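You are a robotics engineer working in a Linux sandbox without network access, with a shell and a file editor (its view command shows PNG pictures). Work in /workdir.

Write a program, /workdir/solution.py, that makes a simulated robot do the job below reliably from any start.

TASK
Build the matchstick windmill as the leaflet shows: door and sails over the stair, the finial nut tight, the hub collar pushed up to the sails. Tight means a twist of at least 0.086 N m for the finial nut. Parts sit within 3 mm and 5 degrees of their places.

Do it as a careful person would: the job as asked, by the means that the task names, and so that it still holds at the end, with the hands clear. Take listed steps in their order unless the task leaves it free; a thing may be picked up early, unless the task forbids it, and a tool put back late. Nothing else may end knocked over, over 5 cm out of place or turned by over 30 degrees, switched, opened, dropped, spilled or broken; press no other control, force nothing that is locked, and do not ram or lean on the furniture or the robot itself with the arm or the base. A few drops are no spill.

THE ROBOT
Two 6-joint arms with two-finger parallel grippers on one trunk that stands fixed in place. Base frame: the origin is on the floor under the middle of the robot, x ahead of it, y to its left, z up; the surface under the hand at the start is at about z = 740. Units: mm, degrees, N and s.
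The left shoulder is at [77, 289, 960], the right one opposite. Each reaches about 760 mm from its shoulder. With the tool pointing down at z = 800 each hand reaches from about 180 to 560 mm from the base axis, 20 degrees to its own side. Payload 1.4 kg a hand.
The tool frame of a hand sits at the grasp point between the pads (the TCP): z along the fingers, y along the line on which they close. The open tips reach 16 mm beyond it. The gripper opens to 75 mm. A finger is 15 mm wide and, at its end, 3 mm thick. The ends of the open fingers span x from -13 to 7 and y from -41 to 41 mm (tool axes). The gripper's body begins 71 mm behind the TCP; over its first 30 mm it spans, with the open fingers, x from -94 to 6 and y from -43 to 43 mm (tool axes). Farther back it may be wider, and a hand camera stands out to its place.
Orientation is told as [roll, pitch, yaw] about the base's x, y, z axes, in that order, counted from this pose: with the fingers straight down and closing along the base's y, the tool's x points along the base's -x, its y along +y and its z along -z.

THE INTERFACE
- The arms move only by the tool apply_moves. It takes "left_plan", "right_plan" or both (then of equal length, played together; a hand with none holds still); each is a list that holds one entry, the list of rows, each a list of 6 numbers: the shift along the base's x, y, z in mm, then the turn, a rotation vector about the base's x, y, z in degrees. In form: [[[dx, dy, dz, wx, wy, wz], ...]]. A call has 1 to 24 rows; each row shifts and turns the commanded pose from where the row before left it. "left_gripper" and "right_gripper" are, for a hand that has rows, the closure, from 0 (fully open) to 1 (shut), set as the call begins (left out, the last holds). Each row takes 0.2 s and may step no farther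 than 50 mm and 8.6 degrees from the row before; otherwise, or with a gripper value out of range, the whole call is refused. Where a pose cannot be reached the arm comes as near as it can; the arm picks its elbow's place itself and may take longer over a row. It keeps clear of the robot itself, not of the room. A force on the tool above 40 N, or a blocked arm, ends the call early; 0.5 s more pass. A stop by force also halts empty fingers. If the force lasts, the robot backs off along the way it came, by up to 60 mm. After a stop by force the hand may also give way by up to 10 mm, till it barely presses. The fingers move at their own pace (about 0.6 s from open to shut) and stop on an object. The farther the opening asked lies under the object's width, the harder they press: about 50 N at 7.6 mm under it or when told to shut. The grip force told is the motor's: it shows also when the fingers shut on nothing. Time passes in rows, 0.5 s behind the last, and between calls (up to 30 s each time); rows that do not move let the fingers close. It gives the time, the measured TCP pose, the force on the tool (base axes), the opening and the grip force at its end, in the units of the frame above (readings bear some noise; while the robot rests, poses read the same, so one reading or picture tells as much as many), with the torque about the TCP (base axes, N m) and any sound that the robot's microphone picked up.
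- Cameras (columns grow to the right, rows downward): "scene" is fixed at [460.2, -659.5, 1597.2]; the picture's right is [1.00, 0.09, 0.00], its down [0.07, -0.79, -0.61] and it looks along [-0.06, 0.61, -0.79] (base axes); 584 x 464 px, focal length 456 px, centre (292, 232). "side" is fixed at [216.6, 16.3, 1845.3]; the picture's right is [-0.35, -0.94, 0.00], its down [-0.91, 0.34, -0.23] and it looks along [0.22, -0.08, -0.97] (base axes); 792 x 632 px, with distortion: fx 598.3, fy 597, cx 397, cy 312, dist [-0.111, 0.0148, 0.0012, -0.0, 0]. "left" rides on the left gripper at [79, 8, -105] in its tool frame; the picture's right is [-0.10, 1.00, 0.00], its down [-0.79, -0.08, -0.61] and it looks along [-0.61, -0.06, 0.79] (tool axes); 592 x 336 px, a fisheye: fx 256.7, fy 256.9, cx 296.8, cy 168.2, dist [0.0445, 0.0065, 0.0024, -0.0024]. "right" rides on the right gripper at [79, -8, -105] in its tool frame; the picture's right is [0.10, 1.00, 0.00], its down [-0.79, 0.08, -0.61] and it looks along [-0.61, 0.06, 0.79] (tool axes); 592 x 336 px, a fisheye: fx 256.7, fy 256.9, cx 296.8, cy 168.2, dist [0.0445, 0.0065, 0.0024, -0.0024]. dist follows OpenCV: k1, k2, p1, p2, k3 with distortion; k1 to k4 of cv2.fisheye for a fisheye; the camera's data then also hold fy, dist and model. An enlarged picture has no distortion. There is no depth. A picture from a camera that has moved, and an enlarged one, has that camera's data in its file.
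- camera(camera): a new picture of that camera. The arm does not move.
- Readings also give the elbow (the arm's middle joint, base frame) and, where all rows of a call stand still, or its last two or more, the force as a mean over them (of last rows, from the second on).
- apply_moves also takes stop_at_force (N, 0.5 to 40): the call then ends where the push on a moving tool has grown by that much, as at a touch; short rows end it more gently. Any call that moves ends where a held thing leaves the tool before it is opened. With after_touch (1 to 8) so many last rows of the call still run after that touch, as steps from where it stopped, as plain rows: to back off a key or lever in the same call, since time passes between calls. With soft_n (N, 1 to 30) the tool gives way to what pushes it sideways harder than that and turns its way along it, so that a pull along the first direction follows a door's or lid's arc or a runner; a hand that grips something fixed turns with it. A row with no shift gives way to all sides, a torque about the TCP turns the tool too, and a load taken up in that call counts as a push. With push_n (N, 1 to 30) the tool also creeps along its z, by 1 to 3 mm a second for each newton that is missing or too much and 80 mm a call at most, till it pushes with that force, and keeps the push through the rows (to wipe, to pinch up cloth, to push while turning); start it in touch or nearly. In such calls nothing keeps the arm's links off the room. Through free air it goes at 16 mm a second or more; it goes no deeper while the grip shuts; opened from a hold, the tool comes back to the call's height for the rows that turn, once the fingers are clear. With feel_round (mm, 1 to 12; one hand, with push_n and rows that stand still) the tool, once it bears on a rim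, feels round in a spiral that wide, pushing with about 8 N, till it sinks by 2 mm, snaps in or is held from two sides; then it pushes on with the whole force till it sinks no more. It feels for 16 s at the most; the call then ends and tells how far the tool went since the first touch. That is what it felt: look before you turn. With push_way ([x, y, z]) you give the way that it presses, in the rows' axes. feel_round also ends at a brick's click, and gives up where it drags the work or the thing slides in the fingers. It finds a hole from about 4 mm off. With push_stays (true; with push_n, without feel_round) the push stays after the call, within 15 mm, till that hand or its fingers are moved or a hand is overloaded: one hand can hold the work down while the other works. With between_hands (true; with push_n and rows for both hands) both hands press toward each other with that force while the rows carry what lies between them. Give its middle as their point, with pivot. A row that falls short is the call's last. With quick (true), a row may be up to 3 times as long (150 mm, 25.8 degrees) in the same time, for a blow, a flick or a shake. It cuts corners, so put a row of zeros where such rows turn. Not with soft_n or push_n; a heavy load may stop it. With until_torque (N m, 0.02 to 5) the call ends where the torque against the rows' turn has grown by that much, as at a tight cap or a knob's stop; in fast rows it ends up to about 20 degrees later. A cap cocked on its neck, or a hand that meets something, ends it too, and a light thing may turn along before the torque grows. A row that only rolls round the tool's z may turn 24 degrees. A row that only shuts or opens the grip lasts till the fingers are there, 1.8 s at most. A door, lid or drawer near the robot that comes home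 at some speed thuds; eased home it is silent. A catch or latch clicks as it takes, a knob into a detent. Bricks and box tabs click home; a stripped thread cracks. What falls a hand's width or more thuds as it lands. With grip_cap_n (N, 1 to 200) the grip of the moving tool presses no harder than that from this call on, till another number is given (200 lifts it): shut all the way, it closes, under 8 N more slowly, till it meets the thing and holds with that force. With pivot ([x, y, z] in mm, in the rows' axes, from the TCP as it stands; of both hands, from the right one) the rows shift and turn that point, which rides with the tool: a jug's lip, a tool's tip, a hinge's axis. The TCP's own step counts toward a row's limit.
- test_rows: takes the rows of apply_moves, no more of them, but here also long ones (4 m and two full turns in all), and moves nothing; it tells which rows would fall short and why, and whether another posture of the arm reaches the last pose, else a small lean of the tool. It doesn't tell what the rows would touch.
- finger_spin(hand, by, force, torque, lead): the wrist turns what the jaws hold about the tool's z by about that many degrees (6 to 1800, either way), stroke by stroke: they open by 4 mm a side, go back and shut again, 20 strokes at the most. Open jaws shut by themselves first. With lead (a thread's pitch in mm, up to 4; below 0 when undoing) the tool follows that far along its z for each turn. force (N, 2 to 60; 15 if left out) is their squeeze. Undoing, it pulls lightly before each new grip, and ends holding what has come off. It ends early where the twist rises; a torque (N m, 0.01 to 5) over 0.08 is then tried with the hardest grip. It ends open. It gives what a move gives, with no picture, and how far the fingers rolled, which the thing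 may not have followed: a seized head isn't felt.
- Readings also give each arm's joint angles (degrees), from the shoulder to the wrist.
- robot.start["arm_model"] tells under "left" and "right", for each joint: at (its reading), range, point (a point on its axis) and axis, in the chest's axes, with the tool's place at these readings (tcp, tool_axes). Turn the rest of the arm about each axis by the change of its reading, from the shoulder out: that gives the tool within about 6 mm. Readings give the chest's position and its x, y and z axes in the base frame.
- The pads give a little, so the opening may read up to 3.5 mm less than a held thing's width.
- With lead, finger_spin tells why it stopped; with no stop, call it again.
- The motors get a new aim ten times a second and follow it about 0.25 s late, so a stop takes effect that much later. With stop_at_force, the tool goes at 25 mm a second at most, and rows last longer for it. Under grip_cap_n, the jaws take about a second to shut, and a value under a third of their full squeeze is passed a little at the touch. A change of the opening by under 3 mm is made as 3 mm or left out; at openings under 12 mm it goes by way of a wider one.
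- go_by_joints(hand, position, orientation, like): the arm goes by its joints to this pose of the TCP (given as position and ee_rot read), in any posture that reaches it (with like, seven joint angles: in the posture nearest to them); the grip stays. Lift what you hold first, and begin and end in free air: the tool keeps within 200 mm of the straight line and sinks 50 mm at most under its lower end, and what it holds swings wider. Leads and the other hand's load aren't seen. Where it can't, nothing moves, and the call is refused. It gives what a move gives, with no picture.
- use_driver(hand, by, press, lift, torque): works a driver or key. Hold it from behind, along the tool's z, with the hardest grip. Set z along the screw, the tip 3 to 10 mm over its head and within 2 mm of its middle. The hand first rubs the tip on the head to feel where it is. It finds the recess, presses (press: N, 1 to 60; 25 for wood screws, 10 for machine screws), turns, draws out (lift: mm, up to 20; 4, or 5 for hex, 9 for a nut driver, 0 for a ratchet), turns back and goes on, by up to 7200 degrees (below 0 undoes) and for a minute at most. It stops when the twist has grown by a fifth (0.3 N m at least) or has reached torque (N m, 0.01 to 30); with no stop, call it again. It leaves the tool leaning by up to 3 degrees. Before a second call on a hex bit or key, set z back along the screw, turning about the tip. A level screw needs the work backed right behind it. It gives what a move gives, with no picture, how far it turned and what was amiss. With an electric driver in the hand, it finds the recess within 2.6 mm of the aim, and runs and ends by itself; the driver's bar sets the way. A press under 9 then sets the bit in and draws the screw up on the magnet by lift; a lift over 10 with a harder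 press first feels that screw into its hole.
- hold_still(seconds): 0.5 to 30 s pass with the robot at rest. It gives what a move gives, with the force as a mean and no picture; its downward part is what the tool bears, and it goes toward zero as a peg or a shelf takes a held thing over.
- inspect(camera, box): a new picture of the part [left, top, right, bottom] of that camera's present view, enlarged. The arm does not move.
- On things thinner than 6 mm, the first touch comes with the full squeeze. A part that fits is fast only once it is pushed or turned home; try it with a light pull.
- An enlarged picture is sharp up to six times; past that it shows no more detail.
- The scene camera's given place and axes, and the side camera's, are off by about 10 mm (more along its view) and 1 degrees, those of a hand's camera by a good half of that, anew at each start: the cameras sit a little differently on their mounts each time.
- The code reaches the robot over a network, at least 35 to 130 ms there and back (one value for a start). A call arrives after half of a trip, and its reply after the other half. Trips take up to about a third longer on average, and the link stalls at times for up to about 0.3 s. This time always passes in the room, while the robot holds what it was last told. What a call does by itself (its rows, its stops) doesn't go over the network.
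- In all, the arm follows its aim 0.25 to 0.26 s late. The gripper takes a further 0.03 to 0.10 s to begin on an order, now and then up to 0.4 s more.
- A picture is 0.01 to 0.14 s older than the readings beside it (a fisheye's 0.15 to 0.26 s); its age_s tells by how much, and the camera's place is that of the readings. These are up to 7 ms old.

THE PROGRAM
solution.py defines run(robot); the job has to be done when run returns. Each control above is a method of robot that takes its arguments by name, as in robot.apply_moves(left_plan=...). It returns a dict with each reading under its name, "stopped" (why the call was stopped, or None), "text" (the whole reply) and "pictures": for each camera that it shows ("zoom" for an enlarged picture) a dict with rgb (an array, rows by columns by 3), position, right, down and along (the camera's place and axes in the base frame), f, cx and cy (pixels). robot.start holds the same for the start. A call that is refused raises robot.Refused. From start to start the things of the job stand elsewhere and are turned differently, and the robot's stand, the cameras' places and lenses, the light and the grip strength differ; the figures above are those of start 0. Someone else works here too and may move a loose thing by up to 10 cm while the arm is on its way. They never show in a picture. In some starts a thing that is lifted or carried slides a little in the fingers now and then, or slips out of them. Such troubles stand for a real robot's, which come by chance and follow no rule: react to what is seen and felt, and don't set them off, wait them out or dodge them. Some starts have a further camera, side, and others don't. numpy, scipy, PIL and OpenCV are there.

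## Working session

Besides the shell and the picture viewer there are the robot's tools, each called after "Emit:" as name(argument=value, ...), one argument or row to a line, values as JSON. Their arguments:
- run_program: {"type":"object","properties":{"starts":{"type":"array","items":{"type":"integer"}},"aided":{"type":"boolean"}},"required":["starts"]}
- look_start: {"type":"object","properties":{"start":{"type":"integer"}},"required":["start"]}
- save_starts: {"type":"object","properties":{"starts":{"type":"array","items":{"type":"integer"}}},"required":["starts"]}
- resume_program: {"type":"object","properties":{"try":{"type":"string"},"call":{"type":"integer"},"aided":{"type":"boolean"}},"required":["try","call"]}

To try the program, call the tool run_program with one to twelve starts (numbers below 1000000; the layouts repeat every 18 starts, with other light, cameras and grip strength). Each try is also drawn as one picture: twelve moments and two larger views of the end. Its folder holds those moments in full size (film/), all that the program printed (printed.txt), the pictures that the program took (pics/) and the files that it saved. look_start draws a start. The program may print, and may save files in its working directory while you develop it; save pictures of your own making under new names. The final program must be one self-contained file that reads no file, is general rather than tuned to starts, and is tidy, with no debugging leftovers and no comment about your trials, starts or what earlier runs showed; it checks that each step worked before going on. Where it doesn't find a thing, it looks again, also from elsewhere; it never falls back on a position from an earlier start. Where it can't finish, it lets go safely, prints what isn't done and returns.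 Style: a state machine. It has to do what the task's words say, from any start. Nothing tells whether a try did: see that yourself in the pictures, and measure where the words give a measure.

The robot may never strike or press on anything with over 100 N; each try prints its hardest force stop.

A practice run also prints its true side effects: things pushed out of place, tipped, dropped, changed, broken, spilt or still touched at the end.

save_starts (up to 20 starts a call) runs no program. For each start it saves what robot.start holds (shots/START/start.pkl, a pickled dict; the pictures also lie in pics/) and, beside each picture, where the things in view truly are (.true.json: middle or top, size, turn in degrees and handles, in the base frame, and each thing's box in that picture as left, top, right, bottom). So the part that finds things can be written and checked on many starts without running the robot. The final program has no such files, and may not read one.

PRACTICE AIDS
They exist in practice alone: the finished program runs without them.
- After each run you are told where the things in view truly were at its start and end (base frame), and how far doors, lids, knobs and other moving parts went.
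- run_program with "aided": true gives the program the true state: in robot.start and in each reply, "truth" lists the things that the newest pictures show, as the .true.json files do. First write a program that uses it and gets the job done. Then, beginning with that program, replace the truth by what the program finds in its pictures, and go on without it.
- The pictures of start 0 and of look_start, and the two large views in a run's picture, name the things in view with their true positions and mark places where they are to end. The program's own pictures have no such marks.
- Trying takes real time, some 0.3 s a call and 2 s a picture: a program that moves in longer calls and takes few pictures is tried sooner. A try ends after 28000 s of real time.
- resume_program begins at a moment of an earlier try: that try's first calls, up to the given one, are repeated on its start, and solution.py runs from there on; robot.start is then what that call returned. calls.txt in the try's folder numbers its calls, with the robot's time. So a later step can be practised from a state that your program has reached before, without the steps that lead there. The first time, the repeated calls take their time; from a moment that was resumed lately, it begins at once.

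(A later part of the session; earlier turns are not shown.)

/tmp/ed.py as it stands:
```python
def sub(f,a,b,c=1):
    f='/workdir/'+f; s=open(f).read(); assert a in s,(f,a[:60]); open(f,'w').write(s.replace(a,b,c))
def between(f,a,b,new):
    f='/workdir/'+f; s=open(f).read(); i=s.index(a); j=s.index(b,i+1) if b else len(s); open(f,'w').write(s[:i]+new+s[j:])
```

```bash
cd /workdir; ls; wc -l src/*.py; cat dev/stub.py; cat dev/ed.py
```

```text
build.py
dev
pics
runs
shots
solution.py
src
start0
tmp
   130 src/a_geometry.py
   176 src/b_arm.py
   137 src/c_shapes.py
   117 src/d_kit.py
   402 src/e_vision.py
   104 src/f_space.py
   245 src/g_hand.py
   435 src/h_scene.py
   289 src/i_parts.py
   262 src/j_plan.py
   426 src/k_find.py
   385 src/l_work.py
   195 src/m_screw.py
   260 src/n_job.py
  3563 total
import sys; sys.path.insert(0,'/workdir/dev')
from exp import *
def run(robot):
    drive(robot,stop=lambda j,n: n=='recover' and len(G.ev)>15)
def path(f): return '/workdir/'+f if '.' in f else '/workdir/src/'+f+'.py'
def sub(f,a,b,c=1):
    f=path(f); s=open(f).read(); assert a in s,(f,a[:60]); open(f,'w').write(s.replace(a,b,c))
def between(f,a,b,new):
    f=path(f); s=open(f).read(); i=s.index(a); j=s.index(b,i+1) if b else len(s); open(f,'w').write(s[:i]+new+s[j:])
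```

```bash
cd /workdir; cat src/l_work.py
```

```text
from k_find import *

# ----------------------------------------------------------------------------
# Handling: taking a part, setting it down, and joining it to the mill
# ----------------------------------------------------------------------------

GRIP_FORCE = 25.0
BLOCKED = 7.0           # how far the fingers may miss a grasp without something being in their way
SEATED = 0.9            # how far a part may fall short of its seat
# How far, between two looks, the ground may move, the tower's top, a part on it (upright or level) and a held part.
GROUND_PLAY, TOWER_PLAY = spread([0.5, 0.5, 0.1], [0.1, 0.1, 0.5]), spread([1, 1, 0.4], [1, 1, 2])
SEAT_PLAY = {False: spread(0.3, [0.7, 0.7, 1.5]), True: spread([1.5, 0.6, 0.6], 1.5)}
GRIP_PLAY = spread([1, 0.25, 1], [0.7, 2, 0.7])


class Fitter:
    """Takes parts and puts them together."""

    def __init__(self, scene, finder):
        self.scene, self.finder = scene, finder

    def reach_in(self, hand, tool):
        """Goes from the stand-off to a grasp: first into line, then along the fingers."""
        near = tool @ shift(0, 0, -20)
        nearer = tool @ shift(0, 0, -4)
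        hand.follow(hand.joints_along(np.vstack([straight(hand.tool, near, 6), straight(near, nearer, 4),
                                                 straight(nearer, tool, 1.1)])))
        for tolerance, beyond in ((2.5, 0), (4.5, 0.6)):
            missed = gap(hand.tool, tool)
            if tolerance < norm(missed[:3]) < 1.6 * BLOCKED:
                hand.glide(moved(tool, beyond * missed), 2)

    def close_on(self, hand, part, width, force=GRIP_FORCE):
        hand.squeeze(force)
        note('closed', hand.opening, width)  #dev
        if not max(width - 4.5, 0.8) < hand.opening < width + 1.2:
            raise Trouble(f"the fingers have not closed on the {part.name} as they should")

    def grip(self, part, move, tool):
        """Goes in from the stand-off and closes the fingers on a part."""
        hand = move.hand
        self.reach_in(hand, tool)
        missed = gap(np.eye(4), inv(hand.tool) @ tool)
        note('missed', missed)  #dev
        if norm(missed[:3]) > BLOCKED:
            hand.back_off(BACK_OFF - norm(missed[:3]))
            raise Trouble(f"something keeps the fingers from the {part.name}")
        self.close_on(hand, part, move.grasp.width)
        hand.load = Load(part, move.grasp, small_motion(missed * [1, 0, 1, 0, 1, 0]) @ inv(move.grasp.tool))
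        part.holder, part.sighting, part.in_holder, part.handled = None, None, False, True

    def take(self, part, move):
        """Grips a part and lifts it."""
        scene, hand = self.scene, move.hand
        skew = inv(part.pose) @ move.source
        scene.park(scene.other(hand))
        scene.travel(hand, move.source @ move.grasp.tool @ shift(0, 0, -BACK_OFF), move.pick_opening)
        self.finder.confirm(hand, part)
        self.grip(part, move, part.pose @ skew @ move.grasp.tool)
        hand.glide(part.lift(part.pose) @ hand.tool)
        part.pose = hand.tool @ hand.load.pose
        self.check_load(hand)

    def come_to_seat(self, part, move):
        """Stands off a part that is on its way to its seat, with the other camera watching."""
        scene, hand = self.scene, move.hand
        scene.park(scene.other(hand))
        scene.travel(hand, part.pose @ move.grasp.tool @ shift(0, 0, -BACK_OFF), move.pick_opening)
        points = apply(np.array([part.goal(), part.pose]), part.skin.samples[:10]).reshape(-1, 3)
        scene.watch(scene.other(hand), points, [part, part.parent], [part.goal() @ move.grasp.tool])
        if self.check_seat(part, hand) is None:
            raise Missing(part)

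    def check_load(self, hand):
        """Refines how a part sits in the hand, if the hand's own camera shows it well enough."""
        part = hand.load.part
        centre = apply(hand.tool @ hand.load.pose, part.shape.centre)
        with contextlib.suppress(Unseen):
            self.finder.sight_load(hand, [self.scene.look(hand, centre, part.shape.radius + 25)])

    def let_go(self, hand, opening):
        hand.grip(opening)
        hand.load = None
        hand.back_off(BACK_OFF)

    def set_down(self, move):
        """Leaves the held part on the mat."""
        hand, part = move.hand, move.hand.load.part
        self.scene.travel(hand, shift(LIFT * Z) @ move.target @ inv(hand.load.pose))
        self.check_load(hand)
        hand.glide(shift(8 * Z) @ move.target @ inv(hand.load.pose))
        hand.glide(shift(-1.5 * Z) @ move.target @ inv(hand.load.pose), 3)
        part.pose = self.finder.settle(part, (hand.tool @ hand.load.pose)[None])[0][0]
        self.let_go(hand, move.leave_opening)
        with contextlib.suppress(Elsewhere, Missing):
            self.finder.confirm(hand, part)

    def put_away(self, hand):
        """Leaves the held part at a free place on the mat, or else as low as there is room right under the hand."""
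        part = hand.load.part
        with contextlib.suppress(NoWay):
            return self.set_down(Planner(self.scene, part).to_mat())
        tools = shift(np.outer(np.arange(0, -300, -3), Z)) @ hand.tool
        rooms = self.scene.room(hand, tools, carried=shape_balls(part.shape, hand.load.pose), enough=4)
        free = (rooms > min(0, rooms[0] - 1)) & (slack(hand.model.joints(tools)) > 2)
        hand.glide(tools[max(np.cumprod(free).sum() - 1, 0)], 3)
        part.pose = hand.tool @ hand.load.pose
        part.forget()
        self.let_go(hand, hand.opening + 12)

    def get_clear(self, hand):
        """Takes a hand away from what it touches; it keeps a part unless that is caught on its seat."""
        hand.reset()
        if hand.load and not hand.holds():
            hand.load.part.pose = hand.tool @ hand.load.pose
            hand.load.part.forget()
            hand.load = None
        if hand.load and not hand.load.part.is_caught():
            part, at = hand.load.part, hand.tool @ hand.load.pose
            if part.is_at_seat(at) or apply(at, part.shape.corners)[:, 2].min() < MAT_HEIGHT + 20:
                hand.glide(part.lift(at) @ hand.tool, 3)
            return
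        if hand.reply[f"{hand.name}_grasp_force"] > 3:
            hand.grip(hand.opening + 12)
        hand.load = None
        backs = np.array([0, 12, 24, 36])
        rooms = self.scene.room(hand, hand.tool @ shift(np.outer(-backs, Z)), enough=12)
        if rooms.argmax():
            hand.back_off(backs[rooms.argmax()])

    # Joining

    def views_of_joint(self, hand, part, at=None, strained=False):
        at = hand.tool @ hand.load.pose if at is None else at
        middle = (apply(at, part.shape.centre) + apply(part.goal(), part.mouth)) / 2
        scene, radius = self.scene, max(part.shape.radius + 25, 55)
        return [scene.look(hand, middle, radius, strained), scene.look(scene.other(hand), middle, radius)]

    def disturbances(self, part, pushed):
        """The ways in which the mill may have given way, likeliest first.

        Each is a motion of the tower, how far the part's guide has slid along with the part, and a handicap.
        """
        scene, height = self.scene, part.parent.centre[2]
        yield np.eye(4), 0, 0
        for share in (0.6, 1) if abs(pushed) > 2 and part.is_on_guide() else ():
            slid = min(share * pushed, part.guide.miss(part.guide.pose)[0])
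            if abs(slid) > 2:
                yield np.eye(4), slid, 0.01
        for share in (0.5, 1) if part.level and pushed > 2 else ():
            yield scene.lean(share * pushed * part.way, height), 0, 0.01
        if part.parent is not scene.ground:
            yield part.parent.place() @ inv(part.parent.pose), 0, 0.06
        for angle in (-6, 6, -12, 12, -18, 18, -24, 24) if part.parent is not scene.ground else ():
            yield scene.twist(angle * DEG), 0, 0.1

    def guess_joint(self, part, at, motion, slid, view, reach, hand):
        """Guesses, by body, at a part, its parent, what else is on that, and the hand that holds it."""
        parent = part.parent
        play = (GROUND_PLAY if parent is self.scene.ground else TOWER_PLAY) * (reach / 2.5) ** 2
        guesses = {parent: Guess(parent.shape, motion @ parent.pose, play)}
        for other in self.scene.built_on(parent):
            along = shift(slid * other.level * parent.pose[:3, :3] @ part.way)
            guesses[other] = Guess(other.shape, motion @ along @ other.pose, SEAT_PLAY[other.level], guesses[parent])
        if hand:
            guesses[hand] = Guess(hand.gripper().shape, view.tool, spread(0.25, 0.1), view)
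            guesses[part] = Guess(part.shape, at, oriented(GRIP_PLAY, view.tool), guesses[hand])
        else:
            guesses[part] = Guess(part.shape, motion @ at, spread(1.5, 3), guesses[parent])
        return guesses

    def share_of_mill(self, part, fits):
        """How well a part's parent, and what is on that, are seen."""
        own = [fits[body] for body in [part.parent, *self.scene.built_on(part.parent)]]
        return np.average([fit.share for fit in own], weights=[fit.expected + 1e-6 for fit in own])

    def fit_joint(self, part, at, views, reach, hand=None, pushed=0.0):
        """Fits a part together with the mill, however that has given way, and moves the views to match."""
        scene, tries = self.scene, []
        for motion, slid, handicap in self.disturbances(part, pushed):
            if tries and max(tries)[0] > (0.55 if handicap > 0.05 else 0.8):
                break
            own = [copy.copy(view) for view in views]
            guesses = self.guess_joint(part, at, motion, slid, own[0], reach, hand)
            below = [Body(body.shape, motion @ body.pose) if body in scene.parts and body.built else body
                     for body in scene.standing(guesses)]
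            fits = dict(zip(guesses, fit_together(list(guesses.values()), own, below, reach)))
            tries.append((self.share_of_mill(part, fits) - handicap, len(tries), fits, own))
        *_, fits, own = max(tries)
        views[:] = own
        note('joint', part, at, fits, views)  #dev
        return fits

    def take_over(self, part, fits, strained=False):
        """Notes the fitted poses. Under strain the mill gives way a little, so the parent's pose at rest is kept."""
        if not strained:
            self.scene.move(part.parent, fits[part.parent].pose)
        back = part.parent.pose @ inv(fits[part.parent].pose)
        for other in self.scene.built_on(part.parent):
            if fits[other].share > 0.4:
                self.scene.move(other, back @ fits[other].pose)
        self.scene.move(part, back @ fits[part].pose)

    def fit_held(self, hand, views, reaches, pushed):
        """Fits a held part at its joint, searching farther if need be; gives the fits and their views."""
        load, tries = hand.load, []
        cocked = norm(gap(load.centred(), load.pose)[3:]) > 1.5 * DEG
        for reach in reaches:
            for held in [load.centred()] + [load.pose] * int(cocked):
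                own = list(views)
                fits = self.fit_joint(load.part, own[0].tool @ held, own, reach, hand, pushed)
                shares = fits[load.part].share, self.share_of_mill(load.part, fits), fits[hand].share
                tries.append((sum(shares), -len(tries), min(shares[:2]), fits, own))
            if max(tries)[2] > 0.53:
                break
        return max(tries)[3:]

    def measure(self, hand, strained=False, thorough=False):
        """Finds the held part and the mill from both cameras; tells by how much the mill has given way."""
        part, views = hand.load.part, self.views_of_joint(hand, hand.load.part, strained=strained)
        pushed = part.miss(part.pose)[0] - part.miss(views[0].tool @ hand.load.pose)[0]
        pushed = pushed if strained else min(pushed, 0)
        fits, views = self.fit_held(hand, views, (4 if strained or thorough else 2.5, 8), pushed)
        if thorough or fits[part].share < (0.3 if strained and part.level else 0.5):
            self.finder.sight_load(hand, [copy.copy(view) for view in views], thorough)
            fits, views = self.fit_held(hand, views, (2.5,), pushed)
        if fits[part].share < (0.3 if strained else 0.42) or self.share_of_mill(part, fits) < 0.42:
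            raise Unseen(f"the {part.name} and its seat are not seen well")
        if fits[part].share > 0.5 or not strained:
            hand.load.pose = inv(views[0].tool) @ fits[part].pose
        if not strained:
            self.scene.adopt([hand, self.scene.other(hand)], views)
        given = norm(gap(part.parent.pose, fits[part.parent].pose)[:3])
        self.take_over(part, fits, strained)
        note('measured', part, strained)  #dev
        return given

    def hold_at(self, hand, short):
        """The tool's pose that holds the part so far short of its seat."""
        return hand.load.part.goal(short) @ inv(hand.load.pose)

    def watch_joint(self, hand):
        """Brings the other camera to watch a held part and its seat, and checks how the part is held."""
        scene, part = self.scene, hand.load.part
        points = apply(np.array([part.goal(), hand.tool @ hand.load.pose]), part.skin.samples[:14])
        ends = [about(part.goal()[:3, 3], turn(Z, angle)) @ self.hold_at(hand, part.halt)
                for angle in sorted({0, part.twist / 2, part.twist}, key=abs)]
        scene.watch(scene.other(hand), points.reshape(-1, 3), [part.parent], ends + [ends[-1] @ shift(0, 0, -BACK_OFF)])
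        self.measure(hand, thorough=True)

    def present(self, move):
        """Brings the held part before its seat; gives the pose in the hand that it was meant to have."""
        hand, part = move.hand, move.hand.load.part
        meant = hand.load.pose = hand.load.pose @ inv(move.target) @ part.goal(part.halt)
        self.scene.park(self.scene.other(hand))
        self.scene.travel(hand, self.hold_at(hand, part.depth + HOVER))
        self.watch_joint(hand)
        return meant

    def hover(self, hand):
        """Holds the part just clear of its guide."""
        part = hand.load.part
        for clear in (4.5, 7, 9):
            hand.glide(part.skew() @ self.hold_at(hand, part.depth + clear), 3)
            if part.entered(hand.tool @ hand.load.pose) < part.gate - part.depth - 2:
                break

    def enter(self, hand, misses):
        """Aims the held part's mouth at the tight place; tells whether it has found it.

        The aim allows for the misses of earlier tries, to which that of this try is added.
        """
        part = hand.load.part
        if not part.sticks():
            self.hover(hand)
            self.measure(hand)
        if part.sticks():
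            note('sticks', part.entered(part.pose), part.guide.miss(part.guide.pose)[0])  #dev
            return True
        gate = apply(part.skew() @ part.goal(part.gate - (0.7 if part.level else 0.3)), part.mouth)
        way = (part.skew() @ part.parent.pose)[:3, :3] @ part.way
        aside = 0.4 * (len(misses) > 2) * self.scene.random.normal(size=3) - sum(misses) / (len(misses) + 1.5)
        spot = gate + aside - (aside @ way) * way
        hand.peck(apply(hand.load.pose, part.mouth), spot, way, 4.5)
        misses.append(np.zeros(3))
        note('peck', part.entered(hand.tool @ hand.load.pose), hand.force)  #dev
        if not part.level and 0 < part.entered(hand.tool @ hand.load.pose) < 3.5:
            hand.glide(self.hold_at(hand, part.gate - 6), 2)
        if part.entered(hand.tool @ hand.load.pose) < (-1 if part.level else 1):
            return False
        self.measure(hand, strained=True)
        note('entered', part.entered(part.pose), part.astray(part.pose))  #dev
        misses[-1] = np.clip(apply(part.pose, part.mouth) - spot, -3, 3)
        return part.entered(part.pose) > 1.5 or part.level and part.astray(part.pose) < 1.25

    def steering(self, part, rise):
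        """The motion that lifts the front of the head by some degrees and turns it toward its place."""
        head, engaged = part.parent, part.entered(part.pose) > 3
        yaw = np.clip(gap(head.pose, head.place())[5], -3 * DEG, 3 * DEG) * engaged
        return self.scene.twist(yaw) @ about(apply(head.pose, 25 * X), turn(Y, rise * DEG))

    def press_down(self, hand):
        """Lowers the held part until it is at its seat or goes no farther; tells whether it would stay on."""
        part, stalls = hand.load.part, 0
        short = part.miss(part.pose)[0]
        while short > SEATED + 0.6 * stalls and stalls < 3:
            hand.glide(self.hold_at(hand, -1.5 - 1.5 * stalls), 3)
            self.measure(hand, strained=True)
            before, short = short, part.miss(part.pose)[0]
            note('push', short, hand.force)  #dev
            stalls += before - short < 2
        return part.is_caught()

    def slide_on(self, hand):
        """Slides the held part along, step by step, as far as it goes easily; tells whether it would stay on."""
        part, stalls, given = hand.load.part, 0, 0
        short = part.miss(part.pose)[0]
        while short - part.halt > SEATED + 0.6 * stalls and stalls < (2 if part.is_caught() else 4):
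            entered = part.entered(part.pose)
            if stalls and entered < 0.3:
                return False
            steering = self.steering(part, part.rise + (0, -1.2, 1, 0)[stalls])
            if given > 3.5:
                hand.glide(steering @ self.hold_at(hand, short - 1), 2)
            skew, onward = (part.skew(), part.gate - entered) if entered < 3 else (np.eye(4), short)
            aim = self.hold_at(hand, max(onward - np.clip(entered + 4, 5.5, 9), part.halt - 0.5 - stalls))
            hand.glide(steering @ skew @ aim, 3)
            try:
                given = self.measure(hand, strained=True)
            except Unseen:
                part.pose = hand.tool @ hand.load.pose
                return entered > 2 and part.is_caught()
            before, short = short, part.miss(part.pose)[0]
            note('push', short, given, hand.force)  #dev
            stalls += before - short < 1.5
        if given > 3.5 and part.is_caught():
            hand.glide(self.steering(part, part.rise) @ self.hold_at(hand, short - 1.5), 2)
            with contextlib.suppress(Unseen):
                self.measure(hand, strained=True)
        return part.is_caught()

    def nudge(self, part, move):
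        """Pushes a level part home with the finger tips. As it is not held, it finds its own way."""
        hand, tool = move.hand, move.grasp.tool
        self.reach_in(hand, part.pose @ tool)
        for beyond in (2, 2.5, 3, 4, 4):
            touch = part.pose @ shift(PUSH_GAP * part.way) @ tool
            way = gap(touch, self.steering(part, part.rise) @ part.goal(-PUSH_GAP - beyond) @ tool)
            hand.glide(touch, 2)
            hand.glide(moved(touch, way * min(1, 10 / norm(way[:3]))), 2)
            hand.glide(shift(-(PUSH_GAP + 3) * part.way) @ hand.tool, 1.5)
            part.pose = part.goal(max(part.miss(part.pose)[0] - 10, 0))
            short = self.check_seat(part, hand)
            if short is None or short < SEATED:
                break
            hand.glide(part.pose @ tool, 3)
        hand.back_off(BACK_OFF)

    def check_seat(self, part, hand):
        """Finds from both cameras how far a part that is not held falls short of its seat; None if it is not there."""
        expected = np.clip(0 if part.pose is None else part.miss(part.pose)[0], 0, part.depth)
        views, part.built = self.views_of_joint(hand, part, part.goal(expected)), False
        fits = self.fit_joint(part, part.goal(expected), views, 3)
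        if self.share_of_mill(part, fits) > 0.42 and fits[part].share < 0.7:
            self.take_over(part, fits)
            tries = [fit_shape(part.shape, part.goal(short), spread(1.5, 3), views, self.scene.standing([part]), 3)
                     for short in np.arange(0, part.depth + 2, 4)]
            best = max(tries, key=lambda fit: fit.share)
            if best.share > fits[part].share + 0.05:
                fits = self.fit_joint(part, best.pose, views, 2)
        if min(fits[part].share, self.share_of_mill(part, fits)) < 0.42 or fits[part].count < 15:
            part.forget()
            return None
        self.scene.adopt([hand, self.scene.other(hand)], views)
        self.take_over(part, fits)
        note('seat', part, *part.miss(part.pose))  #dev
        return part.miss(part.pose)[0]

    def face_seat(self, part):
        """Puts both cameras where they see a part's seat from different sides."""
        scene, points = self.scene, apply(part.goal(), part.skin.samples[:16])
        first, second = scene.random.permutation(scene.hands)
        scene.park(second)
        scene.face(first, points, [part], (230, 290, 360), scene.random.uniform(30, 70) * DEG)
        scene.watch(second, points, [part])
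```

```bash
cd /workdir; cat src/n_job.py
```

```text
from m_screw import *

# ----------------------------------------------------------------------------
# The job, as a state machine: each state does one step and gives the next state
# ----------------------------------------------------------------------------

SETBACKS_ALLOWED = 12   # for each part
CARRIES_ALLOWED = 16    # for each part


class Job:
    def __init__(self, robot):
        self.scene = Scene(robot)
        self.parts = self.scene.parts = make_parts(self.scene.ground)
        self.finder = Finder(self.scene)
        self.worker = Screwer(self.scene, self.finder)
        named = {part.name: part for part in self.parts}
        self.roof, self.nut, self.collar = named["roof"], named["finial nut"], named["hub collar"]
        self.tower = self.parts[self.parts.index(named["door tier"]):self.parts.index(self.roof)]
        self.part, self.move = None, None
        self.done, self.twists = set(), 0
        self.setbacks, self.carries = collections.Counter(), collections.Counter()

    def run(self, state=None):
        state = state or self.choose
        while state:
            note('state', self, state)  #dev
            try:
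                state = state()
            except (Trouble, self.scene.robot.Refused, ValueError, IndexError) as trouble:
                print(f"setback: {trouble}")
                note('trouble', trouble)  #dev
                self.setbacks[self.part] += 1
                if state == self.give_up:
                    break
                state = self.recover if self.setbacks[self.part] <= SETBACKS_ALLOWED else self.give_up
        self.report()

    def choose(self):
        """Picks the first step that is not done."""
        if any(hand.load for hand in self.scene.hands):
            return self.plan
        if "calibrate" not in self.done:
            return self.calibrate
        if "survey" not in self.done:
            return self.survey
        for self.part in self.parts:
            if not self.part.built:
                return self.locate
            if self.part is self.nut and "tighten" not in self.done:
                return self.tighten
            if self.part is self.nut and "straighten" not in self.done:
                return self.review
        return self.finish if "inspect" in self.done else self.inspect

    def calibrate(self):
        for hand in self.scene.hands:
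            if len(hand.model.sightings) < 3:
                self.scene.calibrate(hand)
            self.scene.park(hand)
        self.done.add("calibrate")
        return self.choose

    def survey(self):
        for swing in (0, 40 * DEG):
            if any(part.pose is None and part.holder is None for part in self.parts):
                self.finder.survey(swing)
        self.scene.keep_out = [self.scene.surroundings]
        self.done.add("survey")
        return self.choose

    def locate(self):
        """Finds the next part: on its seat, if it may have got there, or else on the table."""
        part = self.part
        if part.handled and (part.pose is None or part.is_at_seat(part.pose)):
            self.worker.face_seat(part)
            if self.worker.check_seat(part, self.scene.hands[0]) is None:
                part.forget()
            elif part.is_seated():
                return self.accept
            elif part.is_caught():
                return self.nudge if part.level else self.press_home
        if part.pose is None:
            self.finder.search(part)
        self.finder.examine(part)
        return self.make_room

    def make_room(self):
        """Turns to a neighbour first, if that is in the way."""
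        self.part = Planner(self.scene, self.part).hindrance() or self.part
        self.finder.examine(self.part)
        return self.plan

    def plan(self):
        """Plans the next carry: toward the seat, or aside for a part whose turn has not come."""
        planner = Planner(self.scene, self.part)
        try:
            self.move = planner.to_seat() if self.part is self.scene.next_part() else planner.to_mat()
        except NoWay:
            if not planner.holder:
                self.part.forget()
            raise
        note('plan', planner, self.move)  #dev
        if not self.move.hand.load:
            return self.take
        return self.present if self.move.final else self.set_down

    def take(self):
        self.carries[self.part] += 1
        if self.carries[self.part] > CARRIES_ALLOWED:
            return self.give_up
        try:
            self.worker.take(self.part, self.move)
        except Elsewhere:
            return self.choose
        return self.plan

    def set_down(self):
        self.worker.set_down(self.move)
        return self.choose

    def present(self):
        hand = self.move.hand
        meant = self.worker.present(self.move)
        mm, degrees = self.part.apart(meant, hand.load.pose)
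        return self.join if mm < 3 and degrees < 8 else self.plan

    def join(self):
        hand, worker, misses = self.move.hand, self.worker, []
        push = worker.slide_on if self.part.level else worker.press_down
        push = worker.start_thread if self.part is self.nut else push
        if not any(worker.enter(hand, misses) and push(hand) for _ in range(8)):
            raise Trouble(f"the {self.part.name} does not go on")
        return self.let_go

    def let_go(self):
        part, hand = self.part, self.move.hand
        self.worker.let_go(hand, self.move.leave_opening)
        self.worker.check_seat(part, hand)
        if part.level and part.is_caught() and not part.is_seated():
            return self.nudge
        return self.accept

    def accept(self):
        if not self.part.is_seated():
            raise Trouble(f"the {self.part.name} is not seen on its seat")
        self.part.built, self.scene.poor_eyes = True, []
        return self.choose

    def press_home(self):
        """Grips an upright part again that has stayed short of its seat, and presses it down."""
        part = self.part
        self.move = Planner(self.scene, part).in_place([part.goal() @ inv(part.pose)])
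        self.worker.come_to_seat(part, self.move)
        self.worker.grip(part, self.move, part.pose @ self.move.grasp.tool)
        self.worker.press_down(self.move.hand)
        return self.let_go

    def nudge(self):
        """Pushes a level part home that is already on its guide."""
        part = self.part
        motions = [part.goal(share * part.miss(part.pose)[0] - PUSH_GAP) @ inv(part.pose) for share in (0.5, 0)]
        self.move = Planner(self.scene, part, grasps=part.pushes()).in_place(motions)
        self.worker.come_to_seat(part, self.move)
        self.worker.nudge(part, self.move)
        return self.accept

    def tighten(self):
        self.worker.screw_down(self.nut)
        self.done.add("tighten")
        return self.choose

    def review(self):
        """Looks the mill over; notes the parts that have come off it, and whether the tower is twisted."""
        self.worker.face_mill()
        missing = self.worker.survey_mill(self.scene.hands)
        for part in reversed(missing):
            if not any(other.built and other.parent is part for other in self.parts):
                part.forget()
        if not self.nut.built:
            self.done -= {"tighten", "straighten"}
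        if "tighten" in self.done and not missing and self.twists < 5 and self.worker.next_twist(self.tower, 1.5):
            return self.straighten
        self.done |= {"straighten"} if "tighten" in self.done else set()
        return self.choose

    def straighten(self):
        self.twists += 1
        self.worker.straighten(self.tower, self.roof)
        return self.review

    def inspect(self):
        """Looks the finished mill over, and checks once more that the collar is up to the sails."""
        if self.review() == self.straighten:
            return self.straighten
        if all(part.built for part in self.parts):
            collar = self.collar
            self.worker.face_seat(collar)
            collar.built = self.worker.check_seat(collar, self.scene.hands[0]) is not None and collar.is_seated()
            if not collar.built:
                raise Trouble("the hub collar is not seen up against the sails")
            self.done.add("inspect")
        return self.choose

    def recover(self):
        """Gets the hands clear after a setback and looks the mill over; if setbacks keep coming, begins afresh."""
        scene, part, afresh = self.scene, self.part, self.setbacks[self.part] % 3 == 0
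        scene.poor_eyes += [(hand.tool @ hand.mount)[:3, 3] for hand in scene.hands]
        if move := self.move:
            at = move.target if move.hand.load or move.source is None else move.source
            move.part.shunned.append((move.hand, move.grasp, at @ move.grasp.tool))
            if move.hand.holds() and part.is_on_guide() and not part.is_caught() and not afresh:
                return self.look_again
            self.move = None
        for hand in sorted(scene.hands, key=lambda hand: hand.load is not None):
            with contextlib.suppress(Trouble):
                self.worker.get_clear(hand)
        holder = next((hand for hand in scene.hands if hand.load), None)
        if holder:
            with contextlib.suppress(NoWay):
                scene.park(scene.other(holder))
            if not afresh:
                return self.choose
            self.worker.set_down(Planner(scene, holder.load.part).to_mat())
        elif afresh and part and not part.built:
            part.forget()
        return self.review if self.parts[0].built else self.choose

    def look_again(self):
        """Makes sure that a held part has come off its guide before it is taken away, or it would pull that out."""
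        hand = self.move.hand
        hand.reset()
        if not self.part.sticks():
            self.worker.hover(hand)
        self.worker.watch_joint(hand)
        if self.part.sticks():
            return self.join
        self.worker.get_clear(hand)
        return self.plan

    def give_up(self):
        for hand in self.scene.hands:
            with contextlib.suppress(Trouble):
                self.worker.get_clear(hand)
            if hand.load:
                self.worker.put_away(hand)
        return self.finish

    def finish(self):
        for hand in self.scene.hands:
            self.scene.park(hand)

    def report(self):
        undone = [f"the {part.name} is not on" for part in self.parts if not part.built]
        undone += ["the finial nut is not tight"] * ("tighten" not in self.done)
        print("not done: " + "; ".join(undone) if undone else "the windmill is built")


def run(robot):
    Job(robot).run()
```

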